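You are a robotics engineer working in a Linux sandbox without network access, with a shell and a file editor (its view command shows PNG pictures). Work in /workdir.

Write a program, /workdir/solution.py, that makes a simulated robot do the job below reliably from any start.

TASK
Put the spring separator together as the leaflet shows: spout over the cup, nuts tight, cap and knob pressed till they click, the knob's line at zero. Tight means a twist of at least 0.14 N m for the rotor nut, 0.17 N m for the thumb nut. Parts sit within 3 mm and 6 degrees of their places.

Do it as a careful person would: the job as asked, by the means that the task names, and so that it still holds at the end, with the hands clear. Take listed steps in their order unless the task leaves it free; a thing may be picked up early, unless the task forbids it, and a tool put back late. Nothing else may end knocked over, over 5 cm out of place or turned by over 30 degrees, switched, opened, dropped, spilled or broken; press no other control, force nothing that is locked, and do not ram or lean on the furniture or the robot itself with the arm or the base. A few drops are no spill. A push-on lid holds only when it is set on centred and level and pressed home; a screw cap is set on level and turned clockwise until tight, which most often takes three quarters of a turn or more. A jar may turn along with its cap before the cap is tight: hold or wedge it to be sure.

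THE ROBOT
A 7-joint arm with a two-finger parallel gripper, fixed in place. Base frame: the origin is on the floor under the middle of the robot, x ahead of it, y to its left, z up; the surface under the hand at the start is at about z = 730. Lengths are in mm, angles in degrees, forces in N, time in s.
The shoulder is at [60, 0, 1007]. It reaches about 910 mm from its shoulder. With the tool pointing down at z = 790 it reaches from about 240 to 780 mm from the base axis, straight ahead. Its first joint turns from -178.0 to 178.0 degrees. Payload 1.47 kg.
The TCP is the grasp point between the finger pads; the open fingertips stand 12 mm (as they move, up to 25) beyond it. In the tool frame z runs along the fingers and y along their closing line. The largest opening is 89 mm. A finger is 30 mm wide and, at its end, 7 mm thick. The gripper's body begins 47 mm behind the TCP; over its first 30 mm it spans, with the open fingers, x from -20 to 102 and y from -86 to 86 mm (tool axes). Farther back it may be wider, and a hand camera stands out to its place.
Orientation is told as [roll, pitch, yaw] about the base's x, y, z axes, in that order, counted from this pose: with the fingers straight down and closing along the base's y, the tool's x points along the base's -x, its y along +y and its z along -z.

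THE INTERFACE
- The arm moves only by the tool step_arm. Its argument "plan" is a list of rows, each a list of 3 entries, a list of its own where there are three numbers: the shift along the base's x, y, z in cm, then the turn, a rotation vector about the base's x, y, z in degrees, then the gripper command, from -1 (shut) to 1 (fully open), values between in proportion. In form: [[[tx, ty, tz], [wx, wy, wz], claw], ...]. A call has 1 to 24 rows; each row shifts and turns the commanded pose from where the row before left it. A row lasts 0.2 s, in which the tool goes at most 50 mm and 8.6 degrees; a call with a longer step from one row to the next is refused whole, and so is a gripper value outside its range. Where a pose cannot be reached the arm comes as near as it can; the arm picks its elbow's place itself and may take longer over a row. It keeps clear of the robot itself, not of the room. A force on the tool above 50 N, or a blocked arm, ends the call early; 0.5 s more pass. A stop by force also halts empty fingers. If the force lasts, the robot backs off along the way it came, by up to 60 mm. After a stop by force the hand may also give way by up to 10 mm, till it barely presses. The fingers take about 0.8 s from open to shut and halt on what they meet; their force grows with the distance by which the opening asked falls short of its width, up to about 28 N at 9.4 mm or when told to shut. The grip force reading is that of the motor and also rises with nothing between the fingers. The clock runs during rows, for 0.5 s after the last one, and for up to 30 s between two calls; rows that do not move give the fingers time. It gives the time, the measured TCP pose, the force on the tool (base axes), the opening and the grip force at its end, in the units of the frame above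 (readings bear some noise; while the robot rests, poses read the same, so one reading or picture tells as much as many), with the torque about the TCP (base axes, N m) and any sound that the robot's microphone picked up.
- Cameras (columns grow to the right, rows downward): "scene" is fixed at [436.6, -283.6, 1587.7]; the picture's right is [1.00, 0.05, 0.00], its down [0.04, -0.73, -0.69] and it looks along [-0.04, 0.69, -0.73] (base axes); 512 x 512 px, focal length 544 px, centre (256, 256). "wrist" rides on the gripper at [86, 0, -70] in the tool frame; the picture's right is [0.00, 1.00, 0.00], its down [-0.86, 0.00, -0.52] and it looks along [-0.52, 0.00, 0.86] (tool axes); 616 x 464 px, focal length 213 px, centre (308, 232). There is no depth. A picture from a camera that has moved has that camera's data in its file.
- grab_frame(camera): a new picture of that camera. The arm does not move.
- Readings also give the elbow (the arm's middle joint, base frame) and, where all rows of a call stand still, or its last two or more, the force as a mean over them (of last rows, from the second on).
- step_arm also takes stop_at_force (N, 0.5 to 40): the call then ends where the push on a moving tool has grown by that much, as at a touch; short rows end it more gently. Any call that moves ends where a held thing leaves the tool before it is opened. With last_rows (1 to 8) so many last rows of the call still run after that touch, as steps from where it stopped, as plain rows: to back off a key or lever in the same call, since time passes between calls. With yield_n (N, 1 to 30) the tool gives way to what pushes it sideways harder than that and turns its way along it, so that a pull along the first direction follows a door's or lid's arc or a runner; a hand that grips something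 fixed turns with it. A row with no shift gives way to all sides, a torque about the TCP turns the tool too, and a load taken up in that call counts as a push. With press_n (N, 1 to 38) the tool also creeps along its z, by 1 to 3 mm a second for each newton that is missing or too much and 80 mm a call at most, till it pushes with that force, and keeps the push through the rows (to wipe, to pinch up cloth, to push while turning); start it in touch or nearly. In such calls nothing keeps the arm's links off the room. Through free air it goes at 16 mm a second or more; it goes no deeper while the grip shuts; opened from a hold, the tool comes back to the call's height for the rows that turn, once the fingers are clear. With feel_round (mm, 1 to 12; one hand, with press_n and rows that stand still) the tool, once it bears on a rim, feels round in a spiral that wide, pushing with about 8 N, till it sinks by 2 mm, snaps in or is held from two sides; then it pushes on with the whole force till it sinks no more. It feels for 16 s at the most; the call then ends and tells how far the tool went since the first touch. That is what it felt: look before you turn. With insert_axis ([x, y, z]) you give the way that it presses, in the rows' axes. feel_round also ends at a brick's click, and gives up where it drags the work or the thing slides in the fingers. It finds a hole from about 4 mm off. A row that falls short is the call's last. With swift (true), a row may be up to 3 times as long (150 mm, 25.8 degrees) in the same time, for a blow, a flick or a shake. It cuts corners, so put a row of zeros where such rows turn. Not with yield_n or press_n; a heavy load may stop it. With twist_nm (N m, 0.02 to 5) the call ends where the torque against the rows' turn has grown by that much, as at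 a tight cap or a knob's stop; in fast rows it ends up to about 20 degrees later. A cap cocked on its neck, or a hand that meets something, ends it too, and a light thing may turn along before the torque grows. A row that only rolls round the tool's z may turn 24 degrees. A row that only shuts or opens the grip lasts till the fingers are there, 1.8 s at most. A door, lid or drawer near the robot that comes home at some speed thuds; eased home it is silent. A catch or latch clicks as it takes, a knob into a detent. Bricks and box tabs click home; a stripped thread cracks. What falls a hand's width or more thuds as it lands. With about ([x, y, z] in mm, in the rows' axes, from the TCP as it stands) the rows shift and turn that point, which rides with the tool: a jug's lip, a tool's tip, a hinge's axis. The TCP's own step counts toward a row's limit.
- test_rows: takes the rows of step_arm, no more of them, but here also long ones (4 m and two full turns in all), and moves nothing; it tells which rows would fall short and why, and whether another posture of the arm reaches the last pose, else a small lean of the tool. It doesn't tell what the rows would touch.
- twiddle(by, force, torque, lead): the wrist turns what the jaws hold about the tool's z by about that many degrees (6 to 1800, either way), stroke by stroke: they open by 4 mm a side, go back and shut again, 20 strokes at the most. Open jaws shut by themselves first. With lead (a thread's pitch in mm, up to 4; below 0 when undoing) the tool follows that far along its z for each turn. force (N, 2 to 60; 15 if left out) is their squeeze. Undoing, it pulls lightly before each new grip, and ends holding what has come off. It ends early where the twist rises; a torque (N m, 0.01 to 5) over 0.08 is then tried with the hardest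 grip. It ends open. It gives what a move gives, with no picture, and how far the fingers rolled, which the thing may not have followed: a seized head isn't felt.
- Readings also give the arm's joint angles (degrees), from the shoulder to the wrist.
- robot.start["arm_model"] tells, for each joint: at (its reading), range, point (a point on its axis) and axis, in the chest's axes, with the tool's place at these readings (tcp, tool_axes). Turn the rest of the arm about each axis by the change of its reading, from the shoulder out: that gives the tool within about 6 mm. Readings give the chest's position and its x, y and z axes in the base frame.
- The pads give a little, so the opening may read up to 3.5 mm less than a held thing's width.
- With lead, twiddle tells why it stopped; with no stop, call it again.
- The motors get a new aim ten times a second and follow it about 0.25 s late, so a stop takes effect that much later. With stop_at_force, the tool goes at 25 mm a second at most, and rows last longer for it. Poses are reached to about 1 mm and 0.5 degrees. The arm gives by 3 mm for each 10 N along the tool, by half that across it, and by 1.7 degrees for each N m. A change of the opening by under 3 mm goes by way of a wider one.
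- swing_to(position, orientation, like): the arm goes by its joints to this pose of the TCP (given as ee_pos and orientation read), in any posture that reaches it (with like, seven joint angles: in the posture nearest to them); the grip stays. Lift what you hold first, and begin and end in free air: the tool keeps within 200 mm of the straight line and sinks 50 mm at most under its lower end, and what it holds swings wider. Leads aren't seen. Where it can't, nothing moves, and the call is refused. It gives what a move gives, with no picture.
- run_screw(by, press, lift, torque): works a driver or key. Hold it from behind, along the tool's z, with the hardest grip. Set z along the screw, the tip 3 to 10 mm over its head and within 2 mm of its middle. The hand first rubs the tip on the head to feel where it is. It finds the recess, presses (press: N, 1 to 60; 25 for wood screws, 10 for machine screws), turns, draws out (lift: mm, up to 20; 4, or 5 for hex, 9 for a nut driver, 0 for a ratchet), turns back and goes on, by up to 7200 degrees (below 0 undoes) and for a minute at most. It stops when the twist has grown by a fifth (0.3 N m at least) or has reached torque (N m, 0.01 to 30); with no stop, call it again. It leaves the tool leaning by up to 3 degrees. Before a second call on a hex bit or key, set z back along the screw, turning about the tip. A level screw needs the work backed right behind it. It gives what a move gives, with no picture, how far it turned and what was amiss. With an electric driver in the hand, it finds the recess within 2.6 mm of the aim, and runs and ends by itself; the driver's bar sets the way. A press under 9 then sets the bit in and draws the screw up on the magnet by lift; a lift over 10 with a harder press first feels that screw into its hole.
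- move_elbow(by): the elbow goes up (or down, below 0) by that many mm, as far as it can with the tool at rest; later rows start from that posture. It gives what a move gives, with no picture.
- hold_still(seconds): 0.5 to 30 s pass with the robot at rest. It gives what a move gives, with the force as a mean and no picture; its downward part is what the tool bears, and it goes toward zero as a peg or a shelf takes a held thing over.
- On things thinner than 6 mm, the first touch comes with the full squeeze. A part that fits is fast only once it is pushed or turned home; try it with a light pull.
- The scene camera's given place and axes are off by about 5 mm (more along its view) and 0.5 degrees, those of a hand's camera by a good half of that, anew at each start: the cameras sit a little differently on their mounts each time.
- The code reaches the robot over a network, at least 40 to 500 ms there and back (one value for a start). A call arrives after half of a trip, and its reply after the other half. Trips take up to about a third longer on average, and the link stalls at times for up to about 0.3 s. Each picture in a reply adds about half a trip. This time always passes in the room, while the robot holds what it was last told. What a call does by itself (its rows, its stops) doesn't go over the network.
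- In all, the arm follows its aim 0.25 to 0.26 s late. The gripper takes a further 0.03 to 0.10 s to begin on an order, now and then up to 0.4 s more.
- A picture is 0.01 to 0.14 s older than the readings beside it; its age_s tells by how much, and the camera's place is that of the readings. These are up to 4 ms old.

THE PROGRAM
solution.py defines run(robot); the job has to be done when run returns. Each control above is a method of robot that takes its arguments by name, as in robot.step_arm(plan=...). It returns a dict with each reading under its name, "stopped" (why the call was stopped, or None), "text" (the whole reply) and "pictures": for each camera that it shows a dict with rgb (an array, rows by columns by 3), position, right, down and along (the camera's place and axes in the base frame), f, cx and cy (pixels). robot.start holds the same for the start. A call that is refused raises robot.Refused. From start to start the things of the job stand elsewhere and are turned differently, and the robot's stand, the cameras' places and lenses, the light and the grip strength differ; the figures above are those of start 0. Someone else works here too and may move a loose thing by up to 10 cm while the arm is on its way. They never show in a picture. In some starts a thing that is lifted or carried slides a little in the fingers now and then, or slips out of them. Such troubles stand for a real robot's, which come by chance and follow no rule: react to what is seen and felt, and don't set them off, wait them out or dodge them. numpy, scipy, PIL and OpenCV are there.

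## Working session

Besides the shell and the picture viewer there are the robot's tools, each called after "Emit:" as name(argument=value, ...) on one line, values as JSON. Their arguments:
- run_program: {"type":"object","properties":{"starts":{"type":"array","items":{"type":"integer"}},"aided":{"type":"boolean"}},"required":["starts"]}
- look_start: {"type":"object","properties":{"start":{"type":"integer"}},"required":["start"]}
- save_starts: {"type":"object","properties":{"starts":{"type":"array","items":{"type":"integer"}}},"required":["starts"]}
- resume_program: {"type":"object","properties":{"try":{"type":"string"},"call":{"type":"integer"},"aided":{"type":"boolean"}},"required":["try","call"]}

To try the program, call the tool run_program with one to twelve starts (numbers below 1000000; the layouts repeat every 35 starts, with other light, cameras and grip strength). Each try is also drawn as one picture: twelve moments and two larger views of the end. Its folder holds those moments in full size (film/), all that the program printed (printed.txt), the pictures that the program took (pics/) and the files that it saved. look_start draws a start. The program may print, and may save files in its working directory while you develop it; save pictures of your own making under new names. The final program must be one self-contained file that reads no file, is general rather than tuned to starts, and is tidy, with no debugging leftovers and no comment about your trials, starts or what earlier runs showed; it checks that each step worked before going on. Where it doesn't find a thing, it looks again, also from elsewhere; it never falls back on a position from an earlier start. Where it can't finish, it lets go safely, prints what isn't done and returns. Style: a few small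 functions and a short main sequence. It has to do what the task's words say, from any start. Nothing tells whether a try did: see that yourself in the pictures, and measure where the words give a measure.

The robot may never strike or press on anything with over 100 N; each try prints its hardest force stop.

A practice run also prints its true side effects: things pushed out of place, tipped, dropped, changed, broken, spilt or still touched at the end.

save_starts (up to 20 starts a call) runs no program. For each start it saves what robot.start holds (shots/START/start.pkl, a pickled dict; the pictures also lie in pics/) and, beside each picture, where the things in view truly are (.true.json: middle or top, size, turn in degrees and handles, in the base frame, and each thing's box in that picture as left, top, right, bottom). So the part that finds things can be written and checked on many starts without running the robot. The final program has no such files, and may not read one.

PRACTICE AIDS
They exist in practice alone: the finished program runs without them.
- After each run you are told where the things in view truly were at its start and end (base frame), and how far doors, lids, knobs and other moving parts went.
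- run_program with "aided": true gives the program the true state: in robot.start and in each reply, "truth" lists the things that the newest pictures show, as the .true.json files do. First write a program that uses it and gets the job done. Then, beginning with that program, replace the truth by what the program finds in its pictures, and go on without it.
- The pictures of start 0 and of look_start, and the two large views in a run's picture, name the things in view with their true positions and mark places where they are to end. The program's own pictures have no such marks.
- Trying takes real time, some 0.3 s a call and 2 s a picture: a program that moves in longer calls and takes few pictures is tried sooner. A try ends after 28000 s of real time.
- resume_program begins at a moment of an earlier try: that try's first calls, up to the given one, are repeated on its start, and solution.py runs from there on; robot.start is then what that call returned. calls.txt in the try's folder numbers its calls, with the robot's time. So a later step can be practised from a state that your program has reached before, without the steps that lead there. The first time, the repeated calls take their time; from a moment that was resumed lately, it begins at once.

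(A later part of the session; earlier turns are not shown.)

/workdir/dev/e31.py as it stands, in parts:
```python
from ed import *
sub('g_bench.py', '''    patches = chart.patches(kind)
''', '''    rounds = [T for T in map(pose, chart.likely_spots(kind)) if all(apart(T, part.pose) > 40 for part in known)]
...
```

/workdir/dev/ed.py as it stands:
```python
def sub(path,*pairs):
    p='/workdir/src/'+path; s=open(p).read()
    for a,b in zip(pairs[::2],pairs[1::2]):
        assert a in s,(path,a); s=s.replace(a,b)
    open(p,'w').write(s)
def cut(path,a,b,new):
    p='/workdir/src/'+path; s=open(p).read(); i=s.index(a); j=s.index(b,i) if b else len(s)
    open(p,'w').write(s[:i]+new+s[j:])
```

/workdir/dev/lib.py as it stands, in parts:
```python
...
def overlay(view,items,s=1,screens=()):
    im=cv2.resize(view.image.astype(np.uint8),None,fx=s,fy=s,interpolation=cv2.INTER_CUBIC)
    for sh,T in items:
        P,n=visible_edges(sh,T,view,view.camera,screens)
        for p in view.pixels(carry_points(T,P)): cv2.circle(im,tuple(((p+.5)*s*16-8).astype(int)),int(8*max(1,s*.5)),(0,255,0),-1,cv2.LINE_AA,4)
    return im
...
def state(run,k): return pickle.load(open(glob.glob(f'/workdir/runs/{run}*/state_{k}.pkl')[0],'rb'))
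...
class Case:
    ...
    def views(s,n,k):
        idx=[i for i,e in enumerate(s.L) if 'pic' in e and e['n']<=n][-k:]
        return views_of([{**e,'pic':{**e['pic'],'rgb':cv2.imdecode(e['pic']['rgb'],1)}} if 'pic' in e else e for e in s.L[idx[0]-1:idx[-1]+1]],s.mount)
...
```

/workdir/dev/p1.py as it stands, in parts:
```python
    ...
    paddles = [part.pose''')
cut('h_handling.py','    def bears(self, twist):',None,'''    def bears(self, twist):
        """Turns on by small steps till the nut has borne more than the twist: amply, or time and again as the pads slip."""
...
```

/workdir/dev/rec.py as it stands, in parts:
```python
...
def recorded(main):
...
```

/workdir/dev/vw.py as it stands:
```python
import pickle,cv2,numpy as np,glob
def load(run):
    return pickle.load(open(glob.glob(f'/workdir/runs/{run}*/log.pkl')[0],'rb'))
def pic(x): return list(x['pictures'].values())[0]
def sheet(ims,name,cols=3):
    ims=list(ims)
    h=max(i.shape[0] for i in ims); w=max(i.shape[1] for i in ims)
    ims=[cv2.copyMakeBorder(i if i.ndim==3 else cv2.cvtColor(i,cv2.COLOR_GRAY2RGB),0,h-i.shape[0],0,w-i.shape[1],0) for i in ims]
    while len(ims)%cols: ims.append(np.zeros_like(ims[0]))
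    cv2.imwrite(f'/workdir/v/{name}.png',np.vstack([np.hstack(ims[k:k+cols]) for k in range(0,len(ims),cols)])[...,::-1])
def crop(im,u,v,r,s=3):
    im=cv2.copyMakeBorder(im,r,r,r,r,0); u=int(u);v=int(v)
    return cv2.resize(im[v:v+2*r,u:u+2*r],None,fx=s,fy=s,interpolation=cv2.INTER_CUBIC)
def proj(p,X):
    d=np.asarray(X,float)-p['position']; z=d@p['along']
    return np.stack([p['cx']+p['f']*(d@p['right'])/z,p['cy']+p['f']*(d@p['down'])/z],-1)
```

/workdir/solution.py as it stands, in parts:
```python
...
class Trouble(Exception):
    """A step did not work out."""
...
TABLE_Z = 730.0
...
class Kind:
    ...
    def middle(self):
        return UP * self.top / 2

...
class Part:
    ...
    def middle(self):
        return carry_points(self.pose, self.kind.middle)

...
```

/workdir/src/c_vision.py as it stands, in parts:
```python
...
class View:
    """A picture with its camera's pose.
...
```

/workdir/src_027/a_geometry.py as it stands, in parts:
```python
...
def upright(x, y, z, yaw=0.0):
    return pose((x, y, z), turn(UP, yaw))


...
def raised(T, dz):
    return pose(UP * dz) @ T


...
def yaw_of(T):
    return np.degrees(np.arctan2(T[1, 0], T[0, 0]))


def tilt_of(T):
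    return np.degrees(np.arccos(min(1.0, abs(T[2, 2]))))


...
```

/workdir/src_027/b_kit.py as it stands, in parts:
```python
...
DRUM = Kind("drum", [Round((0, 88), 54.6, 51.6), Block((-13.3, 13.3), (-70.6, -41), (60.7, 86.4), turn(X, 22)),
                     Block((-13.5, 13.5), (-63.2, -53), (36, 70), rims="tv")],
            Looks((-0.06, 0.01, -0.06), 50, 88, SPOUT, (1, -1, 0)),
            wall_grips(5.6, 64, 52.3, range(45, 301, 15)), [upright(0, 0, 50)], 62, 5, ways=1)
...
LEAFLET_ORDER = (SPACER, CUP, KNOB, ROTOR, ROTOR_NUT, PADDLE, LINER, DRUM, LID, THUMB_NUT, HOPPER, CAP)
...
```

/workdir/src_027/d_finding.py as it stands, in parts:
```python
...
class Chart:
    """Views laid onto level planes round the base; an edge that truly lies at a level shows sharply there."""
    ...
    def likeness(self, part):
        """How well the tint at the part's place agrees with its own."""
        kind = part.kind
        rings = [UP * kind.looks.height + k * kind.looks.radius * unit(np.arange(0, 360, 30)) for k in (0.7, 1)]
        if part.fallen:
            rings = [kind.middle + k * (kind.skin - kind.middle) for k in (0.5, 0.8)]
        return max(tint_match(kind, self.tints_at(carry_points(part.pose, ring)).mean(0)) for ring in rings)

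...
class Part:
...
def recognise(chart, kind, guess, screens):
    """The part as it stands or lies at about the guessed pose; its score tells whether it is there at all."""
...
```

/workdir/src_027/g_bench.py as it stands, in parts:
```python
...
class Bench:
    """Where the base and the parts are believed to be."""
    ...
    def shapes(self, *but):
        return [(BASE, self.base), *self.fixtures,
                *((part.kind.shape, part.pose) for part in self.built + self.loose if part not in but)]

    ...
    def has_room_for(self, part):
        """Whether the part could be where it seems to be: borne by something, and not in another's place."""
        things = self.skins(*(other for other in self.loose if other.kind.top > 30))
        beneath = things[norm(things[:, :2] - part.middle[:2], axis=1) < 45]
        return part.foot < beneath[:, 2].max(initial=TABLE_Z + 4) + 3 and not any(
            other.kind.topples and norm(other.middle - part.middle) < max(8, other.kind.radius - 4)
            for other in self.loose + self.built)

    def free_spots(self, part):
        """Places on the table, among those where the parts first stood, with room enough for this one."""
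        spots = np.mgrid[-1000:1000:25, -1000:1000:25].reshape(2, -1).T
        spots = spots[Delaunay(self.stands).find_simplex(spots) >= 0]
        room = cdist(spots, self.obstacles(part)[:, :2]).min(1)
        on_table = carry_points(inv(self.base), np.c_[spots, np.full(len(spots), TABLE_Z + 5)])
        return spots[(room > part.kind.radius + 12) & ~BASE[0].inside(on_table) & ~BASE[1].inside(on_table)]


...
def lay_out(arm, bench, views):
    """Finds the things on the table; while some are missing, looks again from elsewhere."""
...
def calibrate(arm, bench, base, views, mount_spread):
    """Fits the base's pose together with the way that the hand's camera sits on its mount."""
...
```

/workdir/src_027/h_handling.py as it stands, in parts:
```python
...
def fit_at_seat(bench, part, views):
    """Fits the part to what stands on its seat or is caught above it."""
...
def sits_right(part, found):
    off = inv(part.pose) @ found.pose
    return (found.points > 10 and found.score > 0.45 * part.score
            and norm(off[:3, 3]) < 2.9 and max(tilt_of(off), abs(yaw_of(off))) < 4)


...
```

```bash
cd /workdir && cat > dev/d135.py <<'EOF'
import glob,json,cv2,numpy as np
from vw import sheet
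fs=sorted(glob.glob('/workdir/runs/028_start135/pics/*_wrist.json'))
for i,f in enumerate(fs):
    p=json.load(open(f))
    if i<14 or 66<i<100: print(i,f[-14:-11],[round(v) for v in p['position']],end=' | ')
EOF
dev/py d135.py
```

```text
0 000 [3, 430, 1142] | 1 005 [536, 519, 1072] | 2 010 [436, 500, 1006] | 3 013 [518, 590, 1006] | 4 015 [609, 506, 1006] | 5 019 [526, 417, 1006] | 6 025 [391, 371, 1029] | 7 028 [206, 585, 1029] | 8 030 [362, 740, 1028] | 9 034 [759, 369, 1029] | 10 037 [596, 207, 1030] | 11 042 [249, 629, 1008] | 12 046 [249, 624, 850] | 13 050 [249, 628, 832] | 67 353 [570, 266, 1000] | 68 357 [572, 264, 868] | 69 360 [573, 264, 845] | 70 364 [586, 564, 968] | 71 366 [586, 564, 924] | 72 371 [584, 564, 942] | 73 375 [244, 717, 1000] | 74 378 [242, 717, 875] | 75 381 [242, 716, 851] | 76 386 [631, 474, 1058] | 77 388 [630, 474, 969] | 78 396 [632, 474, 940] | 79 400 [292, 712, 1042] | 80 402 [292, 714, 965] | 81 405 [292, 713, 931] | 82 411 [570, 564, 1138] | 83 413 [577, 572, 1051] | 84 420 [579, 573, 1016] | 85 424 [511, 596, 1004] | 86 428 [620, 494, 1003] | 87 432 [546, 522, 1072] | 88 434 [394, 370, 1027] | 89 436 [205, 583, 1026] | 90 438 [363, 739, 1029] | 91 441 [762, 371, 1029] | 92 443 [599, 206, 1028] | 93 449 [445, 535, 1032] | 94 454 [583, 564, 1047] | 95 459 [564, 424, 1030] | 96 465 [574, 270, 988] | 97 471 [709, 234, 988] | 98 476 [629, 120, 987] | 99 482 [630, 503, 929] | 
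```

```bash
cd /workdir && cat > dev/d135.py <<'EOF'
from lib import *
D='/workdir/runs/028_start135/pics/'
def pic(n):
    p=json.load(open(D+f'{n:03d}_wrist.json')); p['rgb']=np.ascontiguousarray(cv2.imread(D+f'{n:03d}_wrist.png')[...,::-1]); return p
def view(n,mount=np.eye(4),gap=21.6): return View(pic(n),mount,(86.37,0,-69.93),gap)
class A: mount=np.eye(4)
arm=A(); bench=Bench(upright(544.4,523.4,730,-45))
V=[view(n,gap=89) for n in (5,10,13,15,19,25,28,30,34,37)]
calibrate(arm,bench,bench.base,V,(2.5,2.5,5,.4,.4,.4)); calibrate(arm,bench,bench.base,V,(2.5,2.5,5,.4,.4,.4))
lay_out(arm,bench,V)
print(bench.base[:3,3],yaw_of(bench.base),[(p.kind.name,round(p.score,2)) for p in bench.loose])
pickle.dump((bench.base,arm.mount,[(LEAFLET_ORDER.index(p.kind),p.pose,p.score) for p in bench.loose]),open('/workdir/dev/s135.pkl','wb'))
drum=[p for p in bench.loose if p.kind is DRUM][0]
bench.loose=[p for p in bench.loose if LEAFLET_ORDER.index(p.kind)>7]
bench.built=[Part(k,bench.base@s,.5) for k in LEAFLET_ORDER[:7] for s in k.seats]
part=Part(DRUM,bench.base@DRUM.seats[0],drum.score)
W=[view(n,arm.mount) for n in (420,424,428)]
for vs in (W[:1],W,W[1:2],W[2:]):
    f=fit_at_seat(bench,part,vs); off=inv(part.pose)@f.pose
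    print(off[:3,3].round(2),round(yaw_of(off),1),round(tilt_of(off),1),round(f.score,3),f.points,sits_right(part,f))
f=fit_at_seat(bench,part,W)
sheet([w.image.astype(np.uint8) for w in W]+[overlay(w,[(DRUM.shape,f.pose)],1,bench.shapes()) for w in W],'a',3)
EOF
dev/py d135.py; grep -h "SEATED drum" runs/02[0-6]_*/dbg.txt | awk '{print $(NF-2)/$(NF-1), $0}' | sort -n | head -12 | cut -c1-120
```

```text
[544.51502133 523.21709636 730.        ] -44.92836364095092 [('cup', np.float64(0.59)), ('hopper', np.float64(0.6)), ('rotor nut', np.float64(0.62)), ('paddle', np.float64(0.58)), ('paddle', np.float64(0.57)), ('paddle', np.float64(0.54)), ('paddle', np.float64(0.48)), ('lid', np.float64(0.56)), ('cap', np.float64(0.62)), ('rotor', np.float64(0.7)), ('liner', np.float64(0.54)), ('drum', np.float64(0.34)), ('knob', np.float64(0.72)), ('spacer', np.float64(0.71)), ('thumb nut', np.float64(0.71)), ('thumb nut', np.float64(0.7))]
[ 0.23  1.88 -2.35] -1.5 2.1 0.377 248 False
[-0.56  2.28  1.04] -0.2 0.2 0.455 846 True
[-1.79  1.87  1.68] -0.1 0.4 0.592 302 False
[0.35 2.01 1.39] -0.2 0.4 0.521 293 True
0.333333 SEATED drum [0.81, -0.13, 61.32] -3.21 0.58 0.07 0.21 243
0.428571 SEATED drum [-0.5, 0.18, 63.35] -4.63 0.48 0.09 0.21 735
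0.428571 SEATED drum [-1.14, -0.51, 61.8] -0.0 1.45 0.09 0.21 242
0.47619 SEATED drum [0.18, -4.57, -1.77] -2.28 1.74 0.1 0.21 815
1.04878 SEATED drum [0.64, 1.29, 0.85] -0.1 1.62 0.43 0.41 240
1.14286 SEATED drum [-0.47, 0.2, 1.1] 0.13 0.49 0.48 0.42 774
1.28205 SEATED drum [-0.22, 1.46, -1.46] 1.58 0.74 0.5 0.39 234
1.30556 SEATED drum [0.98, -1.93, 1.07] 0.61 0.46 0.47 0.36 338
1.30612 SEATED drum [0.02, 0.69, 1.72] -0.09 0.14 0.64 0.49 244
1.30769 SEATED drum [-0.34, 0.94, -2.67] 0.69 0.17 0.51 0.39 241
1.32432 SEATED drum [0.41, 0.54, 0.52] 0.14 0.43 0.49 0.37 338
1.34146 SEATED drum [-0.61, 0.56, 1.05] -0.14 0.54 0.55 0.41 260
```

View /workdir/v/a.png

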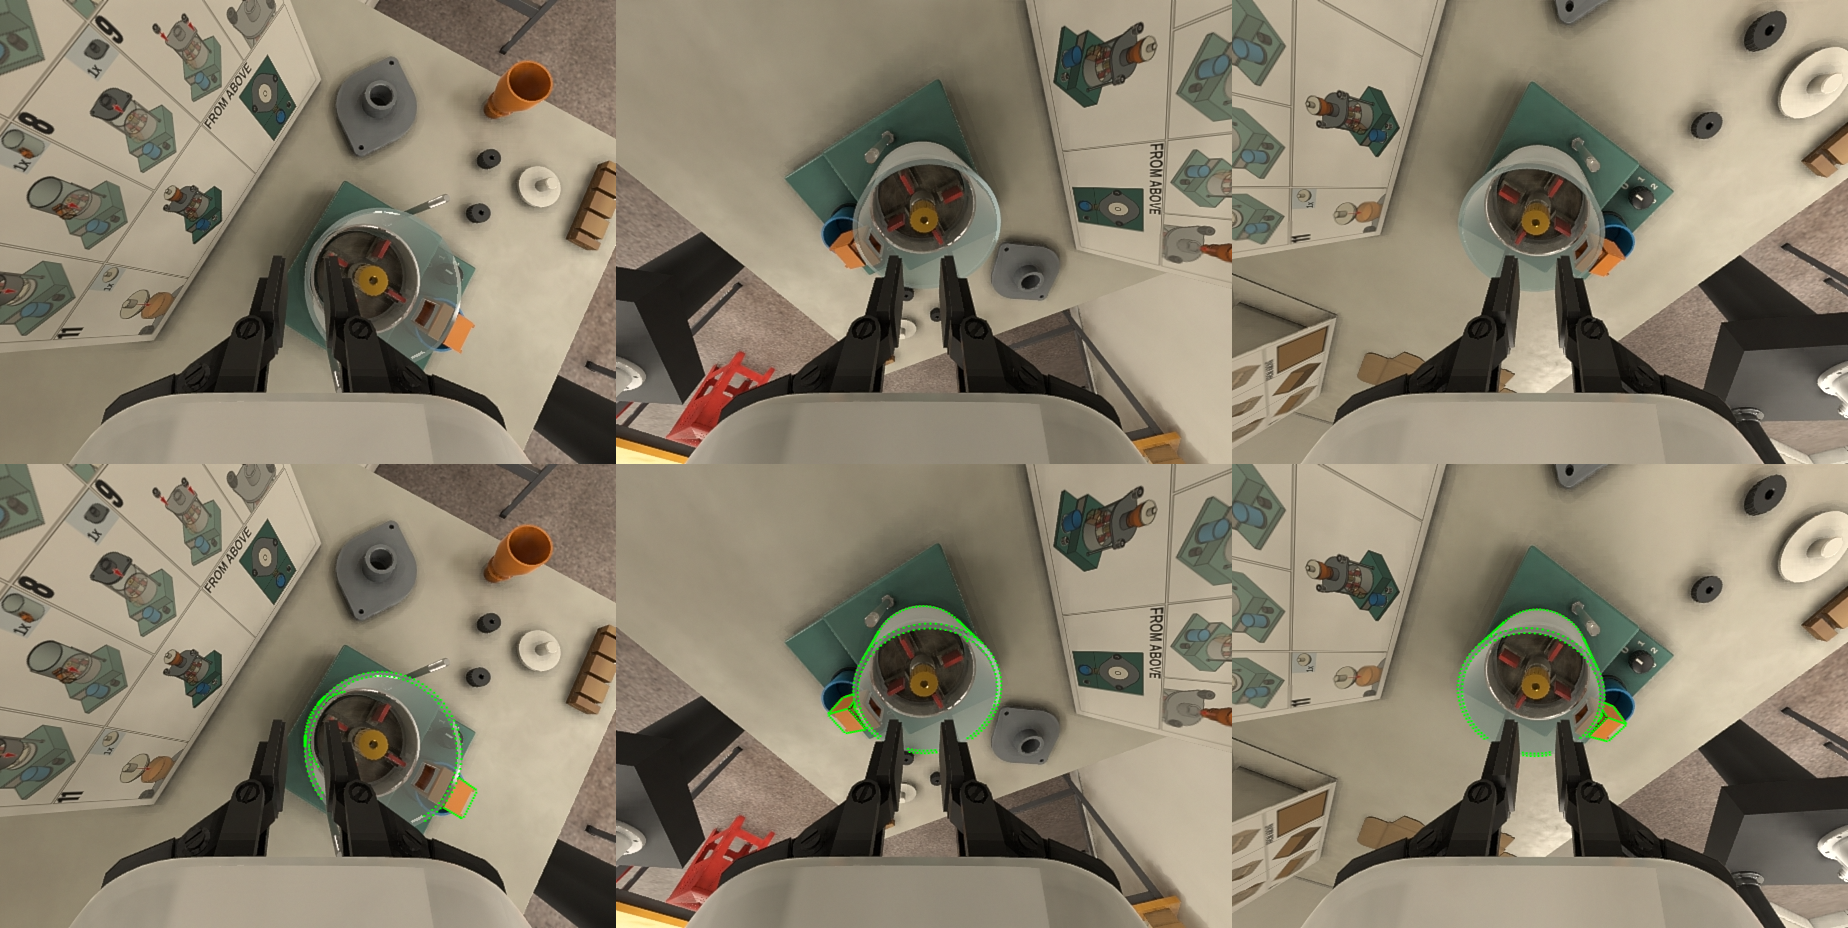

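```bash
cd /workdir && cat > dev/d135b.py <<'EOF'
from lib import *
D='/workdir/runs/028_start135/pics/'
def pic(n):
    p=json.load(open(D+f'{n:03d}_wrist.json')); p['rgb']=np.ascontiguousarray(cv2.imread(D+f'{n:03d}_wrist.png')[...,::-1]); return p
base,mount,loose=pickle.load(open('/workdir/dev/s135.pkl','rb'))
bench=Bench(base); bench.loose=[Part(LEAFLET_ORDER[k],T,s) for k,T,s in loose if k>7]
bench.built=[Part(k,base@s,.5) for k in LEAFLET_ORDER[:7] for s in k.seats]
chart=Chart([View(pic(n),mount,(86.37,0,-69.93),29.6) for n in (449,454,459)],base)
part=recognise(chart,DRUM,base@DRUM.seats[0],bench.shapes()); off=inv(base@DRUM.seats[0])@part.pose
print('drum',off[:3,3].round(1),round(yaw_of(off),1),round(part.tilt,1),'score',round(part.score,2),'like',round(chart.likeness(part),2),'room',bench.has_room_for(part))
b=Bench(base)
for k in LEAFLET_ORDER:
    for s in k.seats:
        print(k.name,[bool(b.has_room_for(Part(k,raised(base@s,dz),.5))) for dz in (-1,0,2,k.thread or 4)],end='; '); b.built.append(Part(k,base@s,.5))
EOF
dev/py d135b.py
cat > dev/like_seat.py <<'EOF'
from lib import *
import collections
R=collections.defaultdict(list)
for run in ('101','103','105','107','108','110'):
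    c=Case('026_start'+run); n=0
    for i,l in enumerate(c.log):
        if l.startswith('   #') and l.endswith('picture'): n=int(l.split()[0][1:])
        if l.startswith('SEATED') and c.log[i+1].startswith('CHECKPOINT'):
            st=state(c.run,int(c.log[i+1].split()[1])); k,T,s=st['built'][-1]; kind=LEAFLET_ORDER[k]
            if kind.name not in l: continue
            R[kind.name].append(round(float(Chart(c.views(n,1),st['base']).likeness(Part(kind,T,s))),2))
for k,v in R.items(): print(k,sorted(v)[:8])
EOF
echo; timeout 200 dev/py like_seat.py
```

```text
drum [-0.6  1.5  0.7] -0.2 0.0 score 0.5 like 0.85 room False
spacer [True, True, True, True]; cup [True, True, True, True]; knob [True, True, True, True]; rotor [True, True, True, True]; rotor nut [True, True, True, True]; paddle [True, True, True, True]; paddle [True, True, True, True]; paddle [True, True, True, True]; paddle [True, True, True, True]; liner [True, True, True, True]; drum [False, False, False, False]; lid [False, False, False, False]; thumb nut [True, True, True, True]; thumb nut [True, True, True, True]; hopper [True, True, True, True]; cap [True, True, True, False]; 
spacer [0.91, 0.94, 0.98, 0.98, 0.99, 1.0]
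cup [0.51, 0.53, 0.58, 0.62, 0.64, 0.71]
knob [0.91, 0.93, 0.98, 0.99, 0.99, 1.0]
rotor [0.8, 0.88, 0.89, 0.9, 0.91, 0.91]
rotor nut [0.43, 0.53, 0.63, 0.65, 0.72, 0.8, 0.88, 0.9]
paddle [0.03, 0.1, 0.13, 0.17, 0.19, 0.19, 0.31, 0.34]
liner [0.84, 0.88, 0.9, 0.91, 0.95, 0.96]
drum [0.84, 0.92, 0.95, 0.95, 0.96, 0.98]
lid [0.97, 0.98, 0.99, 0.99, 0.99, 1.0]
thumb nut [0.19, 0.19, 0.19, 0.25, 0.42, 0.65, 0.71, 0.82]
hopper [0.68, 0.76, 0.8, 0.83, 0.88, 0.89]
cap [0.81, 0.9, 0.92, 0.92, 0.92, 0.94]
```

```bash
cd /workdir && cat > dev/offs.py <<'EOF'
import re,glob,json,numpy as np,collections
R=collections.defaultdict(list)
for f in glob.glob('/workdir/runs/02[0-26]_*/dbg.txt')+glob.glob('/workdir/runs/019_*/dbg.txt'):
    L=open(f).read().split('\n')
    for l,nx in zip(L,L[1:]):
        m=re.match(r'SEATED (.*) (\[.*\]) (\S+) (\S+) (\S+) (\S+) (\S+)',l)
        if m and nx.startswith('CHECKPOINT'): o=json.loads(m[2]); R[m[1]].append((np.hypot(*o[:2]),o[2],abs(float(m[3])),float(m[4]),float(m[5])/float(m[6])))
for k,v in R.items():
    v=np.array(v); print(f'{k:10} n={len(v)} xy mean {v[:,0].mean():.1f} max {v[:,0].max():.1f} | z {v[:,1].mean():.1f} [{v[:,1].min():.1f},{v[:,1].max():.1f}] | yaw {v[:,2].max():.1f} tilt {v[:,3].max():.1f} q {v[:,4].min():.2f}')
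EOF
dev/py offs.py; grep -h -B8 "TROUBLE it does not sit right" runs/0{19,20,21,22,26}_*/dbg.txt | grep "SEATED\|TROUBLE" | cut -c1-110
```

```text
knob       n=58 xy mean 0.3 max 1.0 | z 0.3 [-1.2,1.6] | yaw 3.4 tilt 1.3 q 0.66
cup        n=57 xy mean 1.0 max 1.7 | z 0.8 [0.2,2.0] | yaw 0.0 tilt 2.4 q 1.12
spacer     n=57 xy mean 0.5 max 1.1 | z -0.4 [-1.9,0.9] | yaw 0.0 tilt 1.2 q 0.88
rotor      n=57 xy mean 0.4 max 0.9 | z 0.5 [-0.2,1.4] | yaw 3.6 tilt 0.8 q 0.93
rotor nut  n=114 xy mean 0.4 max 1.0 | z 0.0 [-2.1,2.1] | yaw 0.0 tilt 1.8 q 0.78
paddle     n=228 xy mean 0.6 max 1.8 | z 0.0 [-1.5,2.4] | yaw 0.0 tilt 0.0 q 0.87
liner      n=57 xy mean 0.8 max 2.1 | z 0.5 [-1.6,1.3] | yaw 0.0 tilt 1.7 q 1.02
drum       n=56 xy mean 1.1 max 2.5 | z 1.0 [-2.7,1.9] | yaw 2.3 tilt 1.6 q 1.05
lid        n=56 xy mean 0.6 max 1.5 | z -0.3 [-1.0,0.5] | yaw 1.3 tilt 0.8 q 0.82
thumb nut  n=280 xy mean 0.5 max 1.4 | z -0.3 [-2.5,1.5] | yaw 0.0 tilt 1.5 q 0.62
hopper     n=56 xy mean 0.5 max 1.1 | z -0.4 [-1.1,0.3] | yaw 0.0 tilt 1.0 q 0.95
cap        n=56 xy mean 0.7 max 2.3 | z 0.5 [-0.8,2.7] | yaw 0.0 tilt 1.8 q 0.65
SEATED drum [-0.5, 0.18, 63.35] -4.63 0.48 0.09 0.21 735
TROUBLE it does not sit right
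SEATED drum [0.81, -0.13, 61.32] -3.21 0.58 0.07 0.21 243
SEATED drum [0.18, -4.57, -1.77] -2.28 1.74 0.1 0.21 815
TROUBLE it does not sit right
SEATED thumb nut [0.32, -3.48, 4.24] 0.0 1.51 0.58 0.53 80
SEATED thumb nut [0.8, -4.24, 2.61] 0.0 1.24 0.58 0.53 239
TROUBLE it does not sit right
SEATED rotor [-0.01, 0.09, 0.54] 4.23 0.64 0.57 0.52 309
SEATED rotor [-0.09, -0.03, 0.36] 4.29 0.65 0.56 0.52 1034
TROUBLE it does not sit right
```

```bash
cd /workdir && cat > dev/e32.py <<'EOF'
from ed import *
cut('g_bench.py', "        beneath = things[norm(", "    def free_spots", '''        beneath = things[norm(things[:, :2] - part.middle[:2], axis=1) < max(45, part.kind.radius + 5)]
        taken = part.kind.topples and any(norm(other.middle - part.middle) < max(8, other.kind.radius - 4)
                                          for other in self.loose + self.built if other.kind.topples)
        return part.foot < beneath[:, 2].max(initial=TABLE_Z + 4) + 5 and not taken

''')
sub('h_handling.py', "and norm(off[:3, 3]) < 2.9 and", "and max(norm(off[:2, 3]), abs(off[2, 3])) < 2.9 and")
EOF
dev/py e32.py && dev/py d135b.py && cat > dev/force.py <<'EOF'
PATIENCE=6000
_check=check_seated; _seen=set()
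def check_seated(arm,bench,part):
    _check(arm,bench,part)
    if part.kind not in _seen:
        _seen.add(part.kind); raise Trouble("PRACTICE: treated as not sitting right")
_run=run
def run(robot):
    _seen.clear(); _run(robot)
run=recorded(run)
EOF
echo; dev/build.sh force
```

```text
drum [-0.6  1.5  0.7] -0.2 0.0 score 0.5 like 0.85 room True
spacer [True, True, True, True]; cup [True, True, True, True]; knob [True, True, True, True]; rotor [True, True, True, True]; rotor nut [True, True, True, True]; paddle [True, True, True, True]; paddle [True, True, True, True]; paddle [True, True, True, True]; paddle [True, True, True, True]; liner [True, True, True, True]; drum [True, True, True, True]; lid [True, True, True, True]; thumb nut [True, True, True, True]; thumb nut [True, True, True, True]; hopper [True, True, True, True]; cap [True, True, True, True]; 
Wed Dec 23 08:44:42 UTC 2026
```

Emit:
run_program(starts=[135,101,117], aided=true)

```text
start 135: the program ran to its end; ended at 1633 s after 782 calls; force stops 0; side effects: none; picture: runs/029_start135/film.png
truly, at the start (base frame, mm): spacer ring middle [227.0, 549.0, 735.0], turned -90.0 degrees; rotor middle [416.0, 352.0, 743.0], turned -135.0 degrees; rotor paddle middle [510.0, 202.0, 749.0], turned 47.0 degrees; rotor paddle middle [534.0, 180.0, 749.0], turned 47.0 degrees; rotor paddle middle [557.0, 158.0, 749.0], turned 47.0 degrees; rotor paddle middle [580.0, 136.0, 749.0], turned 47.0 degrees; liner ring middle [172.0, 646.0, 750.0], turned -163.0 degrees; catch cup middle [515.0, 299.0, 750.0], turned -32.0 degrees; separator drum middle [361.0, 745.0, 774.0], turned 107.0 degrees; drum lid middle [758.0, 426.0, 744.0], turned -34.0 degrees; hopper middle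 [717.0, 257.0, 756.0], turned -44.0 degrees; rotor nut middle [312.0, 498.0, 741.0], turned -69.0 degrees; thumb nut middle [576.0, 336.0, 738.0], turned -77.0 degrees; thumb nut middle [645.0, 298.0, 738.0], turned 136.0 degrees; hopper cap middle [592.0, 240.0, 742.0], turned -51.0 degrees; speed knob middle [668.0, 205.0, 738.0], turned 70.0 degrees
truly, at the end (base frame, mm): rotor middle [544.0, 524.0, 806.0], turned -135.0 degrees; rotor paddle middle [513.0, 200.0, 749.0], turned 47.0 degrees; rotor paddle middle [535.0, 176.0, 749.0], turned 47.0 degrees; rotor paddle middle [566.0, 503.0, 812.0], turned -45.0 degrees; rotor paddle middle [583.0, 135.0, 749.0], turned 47.0 degrees; liner ring middle [172.0, 646.0, 750.0], turned -163.0 degrees; catch cup middle [472.0, 451.0, 767.0], turned -4.0 degrees; separator drum middle [361.0, 745.0, 774.0], turned 107.0 degrees; drum lid middle [758.0, 426.0, 744.0], turned -34.0 degrees; hopper middle [717.0, 257.0, 756.0], turned -44.0 degrees; rotor nut middle [544.0, 523.0, 830.0], turned -53.0 degrees; thumb nut middle [576.0, 336.0, 738.0], turned -77.0 degrees; thumb nut middle [645.0, 298.0, 738.0], turned 136.0 degrees; hopper cap middle [654.0, 168.0, 742.0], turned -46.0 degrees; speed knob middle [513.0, 407.0, 755.0], turned -45.0 degrees; separator base middle [519.0, 498.0, 808.0], turned -45.0 degrees
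spacer: PRACTICE: treated as not sitting right
cup: PRACTICE: treated as not sitting right
knob: PRACTICE: treated as not sitting right
rotor: PRACTICE: treated as not sitting right
rotor nut: PRACTICE: treated as not sitting right
paddle: PRACTICE: treated as not sitting right
paddle: it touched something on its way down
paddle: it touched something on its way down
paddle: it touched something on its way down
paddle: it touched something on its way down
paddle: it touched something on its way down
not done: fit the paddle, fit the paddle, fit the paddle, fit the paddle, fit the liner, fit the drum, fit the lid, fit the thumb nut, fit the thumb nut, tighten the thumb nut, tighten the thumb nut, tighten the thumb nut, fit the hopper, fit the cap

start 101: the program ran to its end; ended at 4036 s after 1648 calls; force stops 0; side effects: none; picture: runs/029_start101/film.png
truly, at the start (base frame, mm): spacer ring middle [160.0, 488.0, 735.0], turned 128.0 degrees; rotor middle [137.0, 586.0, 743.0], turned 37.0 degrees; rotor paddle middle [319.0, 380.0, 749.0], turned 33.0 degrees; rotor paddle middle [337.0, 353.0, 749.0], turned 33.0 degrees; rotor paddle middle [354.0, 326.0, 749.0], turned 33.0 degrees; rotor paddle middle [372.0, 299.0, 749.0], turned 33.0 degrees; liner ring middle [98.0, 716.0, 750.0], turned -43.0 degrees; catch cup middle [411.0, 405.0, 750.0], turned -72.0 degrees; separator drum middle [278.0, 768.0, 774.0], turned 30.0 degrees; drum lid middle [627.0, 471.0, 744.0], turned 142.0 degrees; hopper middle [595.0, 341.0, 756.0], turned -133.0 degrees; rotor nut middle [27.0, 623.0, 741.0], turned -102.0 degrees; thumb nut middle [285.0, 444.0, 738.0], turned -28.0 degrees; thumb nut middle [518.0, 426.0, 738.0], turned -98.0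 degrees; hopper cap middle [460.0, 336.0, 742.0], turned -42.0 degrees; speed knob middle [499.0, 289.0, 738.0], turned -141.0 degrees
truly, at the end (base frame, mm): rotor middle [403.0, 594.0, 806.0], turned 44.0 degrees; rotor paddle middle [382.0, 616.0, 812.0], turned 134.0 degrees; rotor paddle middle [382.0, 573.0, 812.0], turned 45.0 degrees; rotor paddle middle [424.0, 572.0, 812.0], turned -45.0 degrees; liner ring middle [402.0, 593.0, 800.0], turned -57.0 degrees; catch cup middle [331.0, 522.0, 766.0], turned -42.0 degrees; separator drum middle [387.0, 578.0, 824.0], turned -46.0 degrees; drum lid middle [402.0, 594.0, 877.0], turned 135.0 degrees; hopper middle [510.0, 487.0, 752.0], turned 84.0 degrees; rotor nut middle [403.0, 594.0, 830.0], turned -72.0 degrees; thumb nut middle [355.0, 642.0, 882.0], turned -91.0 degrees; thumb nut middle [451.0, 546.0, 882.0], turned -72.0 degrees; hopper cap middle [494.0, 512.0, 764.0], turned 5.0 degrees; speed knob middle [372.0, 478.0, 755.0], turned -43.0 degrees; separator base middle [377.0, 568.0, 808.0], turned -45.0 degrees; paddle rest middle [344.0, 340.0, 736.0], turned -58.0 degrees
spacer: PRACTICE: treated as not sitting right
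cup: PRACTICE: treated as not sitting right
knob: PRACTICE: treated as not sitting right
rotor: PRACTICE: treated as not sitting right
rotor nut: PRACTICE: treated as not sitting right
paddle: PRACTICE: treated as not sitting right
liner: PRACTICE: treated as not sitting right
drum: PRACTICE: treated as not sitting right
lid: PRACTICE: treated as not sitting right
thumb nut: PRACTICE: treated as not sitting right
hopper: PRACTICE: treated as not sitting right
cap: PRACTICE: treated as not sitting right
cap: it is nowhere to be seen
cap: it is nowhere to be seen
cap: it is nowhere to be seen
cap: it is nowhere to be seen
cap: it is nowhere to be seen
not done: fit the cap

start 117: the program ran to its end; ended at 3379 s after 1646 calls; force stops 0; side effects: sep hopper on the floor; picture: runs/029_start117/film.png
truly, at the start (base frame, mm): spacer ring middle [451.0, 208.0, 735.0], turned 73.0 degrees; rotor middle [607.0, 351.0, 743.0], turned -69.0 degrees; rotor paddle middle [460.0, 15.0, 749.0], turned 15.0 degrees; rotor paddle middle [469.0, -16.0, 749.0], turned 15.0 degrees; rotor paddle middle [477.0, -47.0, 749.0], turned 15.0 degrees; rotor paddle middle [486.0, -78.0, 749.0], turned 15.0 degrees; liner ring middle [549.0, 490.0, 750.0], turned 155.0 degrees; catch cup middle [491.0, 109.0, 750.0], turned 27.0 degrees; separator drum middle [770.0, 442.0, 774.0], turned -155.0 degrees; drum lid middle [872.0, -99.0, 744.0], turned -177.0 degrees; hopper middle [719.0, -102.0, 756.0], turned -97.0 degrees; rotor nut middle [451.0, 451.0, 741.0], turned 88.0 degrees; thumb nut middle [627.0, 46.0, 738.0], turned -81.0 degrees; thumb nut middle [747.0, 45.0, 738.0], turned 155.0 degrees; hopper cap middle [594.0, -53.0, 742.0], turned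 -72.0 degrees; speed knob middle [689.0, -14.0, 738.0], turned 93.0 degrees
truly, at the end (base frame, mm): rotor middle [705.0, 185.0, 806.0], turned -90.0 degrees; rotor paddle middle [705.0, 215.0, 812.0], turned 90.0 degrees; rotor paddle middle [674.0, 185.0, 812.0], turned 0.0 degrees; liner ring middle [705.0, 186.0, 800.0], turned 165.0 degrees; catch cup middle [602.0, 185.0, 766.0], turned 30.0 degrees; separator drum middle [683.0, 186.0, 824.0], turned -91.0 degrees; drum lid middle [705.0, 186.0, 877.0], turned -90.0 degrees; rotor nut middle [705.0, 185.0, 830.0], turned 117.0 degrees; thumb nut middle [705.0, 117.0, 882.0], turned -52.0 degrees; thumb nut middle [705.0, 253.0, 882.0], turned 139.0 degrees; hopper cap middle [594.0, -53.0, 742.0], turned -72.0 degrees; speed knob middle [601.0, 125.0, 755.0], turned -88.0 degrees; separator base middle [669.0, 185.0, 808.0], turned -90.0 degrees; paddle rest middle [473.0, -31.0, 736.0], turned -75.0 degrees
spacer: PRACTICE: treated as not sitting right
cup: PRACTICE: treated as not sitting right
knob: PRACTICE: treated as not sitting right
rotor: PRACTICE: treated as not sitting right
rotor nut: PRACTICE: treated as not sitting right
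paddle: PRACTICE: treated as not sitting right
liner: PRACTICE: treated as not sitting right
drum: PRACTICE: treated as not sitting right
lid: PRACTICE: treated as not sitting right
thumb nut: PRACTICE: treated as not sitting right
hopper: PRACTICE: treated as not sitting right
hopper: it is nowhere to be seen
hopper: it is nowhere to be seen
hopper: it is nowhere to be seen
hopper: it is nowhere to be seen
hopper: it is nowhere to be seen
not done: fit the hopper, fit the cap
```

```bash
cd /workdir && cp final_027.py solution.py && md5sum solution.py; for s in 101 117; do echo == $s; grep -n "TROUBLE\|RECOGNISED\|TRUTH-lie" runs/029_start$s/dbg.txt | grep -A9 "PRACTICE" | tail -14 | cut -c1-130; done
```

```text
3e0f59ad03380480b4d54685a2c757f0  solution.py
== 101
1739:RECOGNISED hopper [394.22, 577.33, 884.55] 24.57 125.22 0.0 0.0
1740:   TRUTH-lie [8.78, -240.33, -132.55] tilt 70 25 yaw -11.0 -2
1757:RECOGNISED hopper [423.47, 553.56, 809.84] 42.07 51.36 0.0 0.0
--
1934:TROUBLE PRACTICE: treated as not sitting right
1971:RECOGNISED cap [402.42, 592.35, 926.59] 179.46 184.52 0.63 0.9
1972:   TRUTH-lie [0.58, 0.65, 9.41] tilt 0 179 yaw -26.0 -1
2020:RECOGNISED cap [397.68, 594.15, 929.94] 63.22 171.74 0.19 0.28
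2021:   TRUTH-lie [96.32, -82.15, -165.94] tilt 70 63 yaw 5.0 138
2022:TROUBLE it is nowhere to be seen
2060:RECOGNISED cap [399.46, 583.62, 939.18] 89.56 180.55 0.2 0.4
2061:   TRUTH-lie [94.54, -71.62, -175.18] tilt 70 90 yaw 5.0 -28
2112:RECOGNISED cap [403.49, 594.06, 935.18] 119.6 181.83 0.28 0.38
2113:   TRUTH-lie [90.51, -82.06, -171.18] tilt 70 120 yaw 5.0 -88
== 117
1284:   TRUTH-lie [0.4, -0.2, 0.04] tilt 0 0 yaw -90.0 90
1380:TROUBLE PRACTICE: treated as not sitting right
1417:RECOGNISED thumb nut [704.91, 253.34, 882.07] 1.88 143.81 0.6 0.98
1418:   TRUTH-lie [0.09, -0.34, 0.93] tilt 0 2 yaw -163.0 0
1676:TROUBLE PRACTICE: treated as not sitting right
1711:RECOGNISED hopper [704.63, 192.34, 888.29] 10.98 130.16 0.0 0.0
1712:   TRUTH-lie [-425.63, 1011.66, -866.29] tilt 70 11 yaw -110.0 -90
1730:RECOGNISED hopper [701.45, 204.73, 873.51] 3.43 116.74 0.0 0.0
1731:   TRUTH-lie [-422.45, 999.27, -851.51] tilt 70 3 yaw -110.0 0
1750:RECOGNISED hopper [731.18, 160.64, 886.2] 26.85 126.82 0.0 0.0
1751:   TRUTH-lie [-452.18, 1043.36, -864.2] tilt 70 27 yaw -110.0 4
1769:RECOGNISED hopper [690.31, 149.97, 818.24] 21.12 59.05 0.0 0.0
1770:   TRUTH-lie [-411.31, 1054.03, -796.24] tilt 70 21 yaw -110.0 1
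1789:RECOGNISED hopper [671.05, 157.67, 810.26] 28.62 50.87 0.0 0.0
```

```bash
cd /workdir && f=runs/029_start117/dbg.txt; n=$(grep -n "PRACTICE" $f | tail -1 | cut -d: -f1); sed -n "$((n-3)),$((n+70))p" $f | grep -v "^there\|^identify\|picture$" | cut -c1-150 | head -48; echo; f=runs/029_start135/dbg.txt; n=$(grep -n "PRACTICE" $f | tail -1 | cut -d: -f1); sed -n "$n,\$p" $f | grep "RECOG\|PLAN\|TROUBLE\|TRUTH-lie" | head -10 | cut -c1-130
```

```text
   TRUTH-seat [-0.2, 0.93, -0.3] yaw  tilt 0 0.0
SEATED hopper [1.03, -0.0, -0.7] -0.0 0.16 0.66 0.58 133
TROUBLE PRACTICE: treated as not sitting right
   #1056 1  t2057.8 p[704.1, 185.3, 974.7] y-165 F[-0.03, -0.11, -0.09] M[-0.03, 0.02, 0.02] g75.6/0.0 j3=3 
   #1057 9 {'stop_at_force': 5} t2060.2 p[703.9, 185.1, 1009.8] y-165 F[-0.1, -0.04, 0.11] M[-0.03, 0.02, -0.01] g75.6/0.0 j3=3 
   #1058 15  t2063.8 p[642.1, 167.5, 981.0] y-164 F[0.25, 0.03, -0.07] M[0.03, 0.0, -0.02] g75.6/0.0 j3=4 
base [0.15, 0.7] 0.0 0.65 94
base [0.15, 0.7] 0.0 0.65 94
   #1060 15  t2067.8 p[429.8, 163.6, 937.6] y-156 F[-0.06, 0.05, -0.17] M[-0.01, 0.01, 0.04] g75.6/0.2 j3=7 
   #1062 15  t2071.6 p[464.2, 423.6, 938.7] y-134 F[0.23, 0.12, -0.19] M[0.03, -0.01, 0.01] g75.6/0.1 j3=18 
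   #1064 15  t2075.4 p[675.4, 431.8, 939.7] y-145 F[0.12, 0.0, -0.03] M[0.01, 0.0, -0.02] g75.6/0.1 j3=11 
   #1066 24  t2081.2 p[684.8, -65.7, 939.6] y174 F[0.0, 0.2, 0.2] M[0.03, -0.01, 0.01] g75.6/0.1 j3=-1 heard: thud, thud, thud
   #1067 1  t2082.1 p[685.0, -65.5, 939.6] y174 F[-0.1, -0.07, -0.14] M[0.01, 0.03, 0.01] g75.6/0.1 j3=-1 
   #1069 15  t2085.9 p[456.3, -67.1, 937.8] y171 F[-0.55, -0.13, -0.06] M[0.01, 0.01, -0.02] g75.6/0.0 j3=-3 
   #1071 24  t2094.9 p[696.0, 171.5, 974.4] y-60 F[1.0, 0.5, 0.2] M[-0.01, 0.04, 0.01] g75.6/0.1 j3=6 
   #1072 3  t2096.2 p[702.9, 186.7, 975.4] y-54 F[0.24, 0.27, 0.09] M[-0.01, -0.03, 0.0] g75.6/0.0 j3=7 
   #1073 3  t2097.4 p[703.3, 185.5, 975.9] y-54 F[0.11, 0.38, -0.08] M[0.0, -0.01, 0.03] g75.6/0.1 j3=7 
   #1074 3 {'stop_at_force': 5} t2098.7 p[704.0, 185.7, 976.7] y-54 F[-0.11, 0.35, -0.34] M[-0.02, 0.02, -0.02] g75.6/0.1 j3=7 
   #1076 24  t2104.3 p[704.2, 184.8, 976.5] y-159 F[0.3, 0.9, -0.5] M[0.02, -0.01, 0.03] g75.6/0.1 j3=-8 
   #1077 3  t2105.5 p[704.3, 185.2, 977.8] y-164 F[0.09, 0.01, -0.08] M[0.01, 0.0, -0.02] g75.6/0.0 j3=-9 
   #1078 3  t2106.8 p[704.3, 185.1, 977.9] y-164 F[-0.09, -0.02, -0.12] M[0.01, -0.01, 0.02] g75.6/0.0 j3=-9 
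   #1079 3 {'stop_at_force': 5} t2108.0 p[703.2, 185.2, 977.1] y-164 F[0.06, 0.26, 0.21] M[-0.03, 0.02, -0.01] g75.6/0.2 j3=-9 
   #1081 24  t2113.7 p[703.6, 185.7, 977.0] y91 F[0.1, 0.9, 0.5] M[0.0, -0.02, 0.03] g75.6/0.1 j3=-24 
   #1082 3  t2114.9 p[703.3, 186.4, 977.4] y86 F[-0.25, -0.07, -0.19] M[-0.01, -0.01, 0.01] g75.6/0.1 j3=-24 
   #1083 3  t2116.1 p[703.8, 185.5, 976.3] y86 F[-0.14, 0.28, -0.03] M[0.02, 0.0, 0.01] g75.6/0.0 j3=-24 
   #1084 3 {'stop_at_force': 5} t2117.3 p[703.8, 185.2, 977.4] y86 F[0.16, -0.22, 0.33] M[0.0, -0.03, 0.0] g75.6/0.1 j3=-24 
EXAMINE hopper 1085 [-0.0, 1.0, 0.0, 704.07, -1.0, -0.0, 0.0, 185.8, 0.0, 0.0, 1.0, 878.3, 0.0, 0.0, 0.0, 1.0]
RECOGNISED hopper [704.63, 192.34, 888.29] 10.98 130.16 0.0 0.0
   TRUTH-lie [-425.63, 1011.66, -866.29] tilt 70 11 yaw -110.0 -90
   #1086 move_elbow {'by': 100} t2123.4 p[703.8, 185.3, 977.4] y86 F[-0.5, 0.2, 0.9] M[0.02, 0.02, 0.03] g75.6/0.0 j3=-24 out of reach, approached as 
   #1087 24  t2128.8 p[697.4, 198.5, 961.4] y-132 F[0.0, 0.4, 0.4] M[0.01, 0.02, -0.01] g75.6/0.1 j3=-1 
   #1088 15  t2132.5 p[692.9, 204.6, 952.5] y-52 F[-0.26, -0.01, 0.25] M[-0.02, 0.0, 0.05] g75.6/0.0 j3=13 
   #1089 3  t2133.7 p[693.0, 204.6, 952.6] y-52 F[0.3, -0.34, 0.08] M[0.02, 0.01, -0.03] g75.6/0.0 j3=13 
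   #1090 3 {'stop_at_force': 5} t2134.9 p[693.0, 204.6, 952.6] y-52 F[0.17, 0.08, -0.06] M[0.0, 0.03, 0.01] g75.6/0.2 j3=13 
   #1092 24  t2140.6 p[693.0, 205.0, 952.9] y-158 F[-0.3, -0.1, 0.4] M[0.03, 0.02, 0.0] g75.6/0.0 j3=-4 
   #1093 3  t2141.8 p[693.0, 204.6, 951.8] y-162 F[0.12, 0.14, -0.11] M[-0.03, 0.04, -0.01] g75.6/0.1 j3=-7 
   #1094 3  t2143.1 p[692.7, 205.8, 951.9] y-162 F[0.14, -0.13, 0.12] M[0.02, 0.0, 0.04] g75.6/0.0 j3=-7 
   #1095 3 {'stop_at_force': 5} t2144.3 p[692.9, 204.8, 952.8] y-162 F[-0.14, -0.1, 0.29] M[-0.02, 0.01, 0.0] g75.6/0.0 j3=-7 
   #1097 24  t2150.0 p[692.7, 205.3, 952.9] y93 F[-0.2, -0.1, 0.4] M[-0.01, -0.01, 0.03] g75.6/0.1 j3=-23 
   #1098 3  t2151.2 p[692.7, 205.2, 953.3] y88 F[0.09, 0.17, 0.17] M[0.02, 0.02, 0.04] g75.6/0.0 j3=-24 
   #1099 3  t2152.4 p[692.7, 205.1, 953.3] y88 F[0.03, -0.04, -0.4] M[-0.02, -0.01, 0.04] g75.6/0.0 j3=-24 
   #1100 3 {'stop_at_force': 5} t2153.7 p[692.7, 205.1, 953.3] y88 F[0.12, 0.22, 0.11] M[0.0, 0.0, 0.02] g75.6/0.1 j3=-24 
EXAMINE hopper 1101 [1.0, 0.0, 0.0, 692.57, 0.0, 1.0, 0.0, 205.3, 0.0, 0.0, 1.0, 854.0, 0.0, 0.0, 0.0, 1.0]
RECOGNISED hopper [701.45, 204.73, 873.51] 3.43 116.74 0.0 0.0
   TRUTH-lie [-422.45, 999.27, -851.51] tilt 70 3 yaw -110.0 0
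   #1102 move_elbow {'by': 100} t2159.8 p[692.4, 205.6, 953.2] y88 F[-0.5, 0.2, 0.3] M[-0.04, 0.0, 0.02] g75.6/0.0 j3=-6 out of reach, approached as f
   #1103 24  t2165.3 p[713.3, 185.5, 952.5] y-134 F[0.2, 0.3, -0.1] M[0.0, 0.0, 0.03] g75.6/0.0 j3=13 
   #1104 15  t2168.9 p[723.6, 173.8, 953.2] y-55 F[0.19, -0.57, -0.1] M[-0.02, -0.04, 0.01] g75.6/0.0 j3=26 

TROUBLE PRACTICE: treated as not sitting right
RECOGNISED paddle [565.81, 502.2, 811.78] 2.34 67.73 0.6 0.9
   TRUTH-lie [0.19, 0.8, 0.22] tilt 0 2 yaw -45.0 135
PLAN paddle 0.0 0.0 -0.0 33.17 -89.65
TROUBLE it touched something on its way down
PLAN paddle 0.0 0.0 -0.0 25.93 -89.65
TROUBLE it touched something on its way down
PLAN paddle 0.0 0.0 -0.0 21.98 -89.65
TROUBLE it touched something on its way down
PLAN paddle 0.0 0.0 -0.0 32.81 -89.65
```

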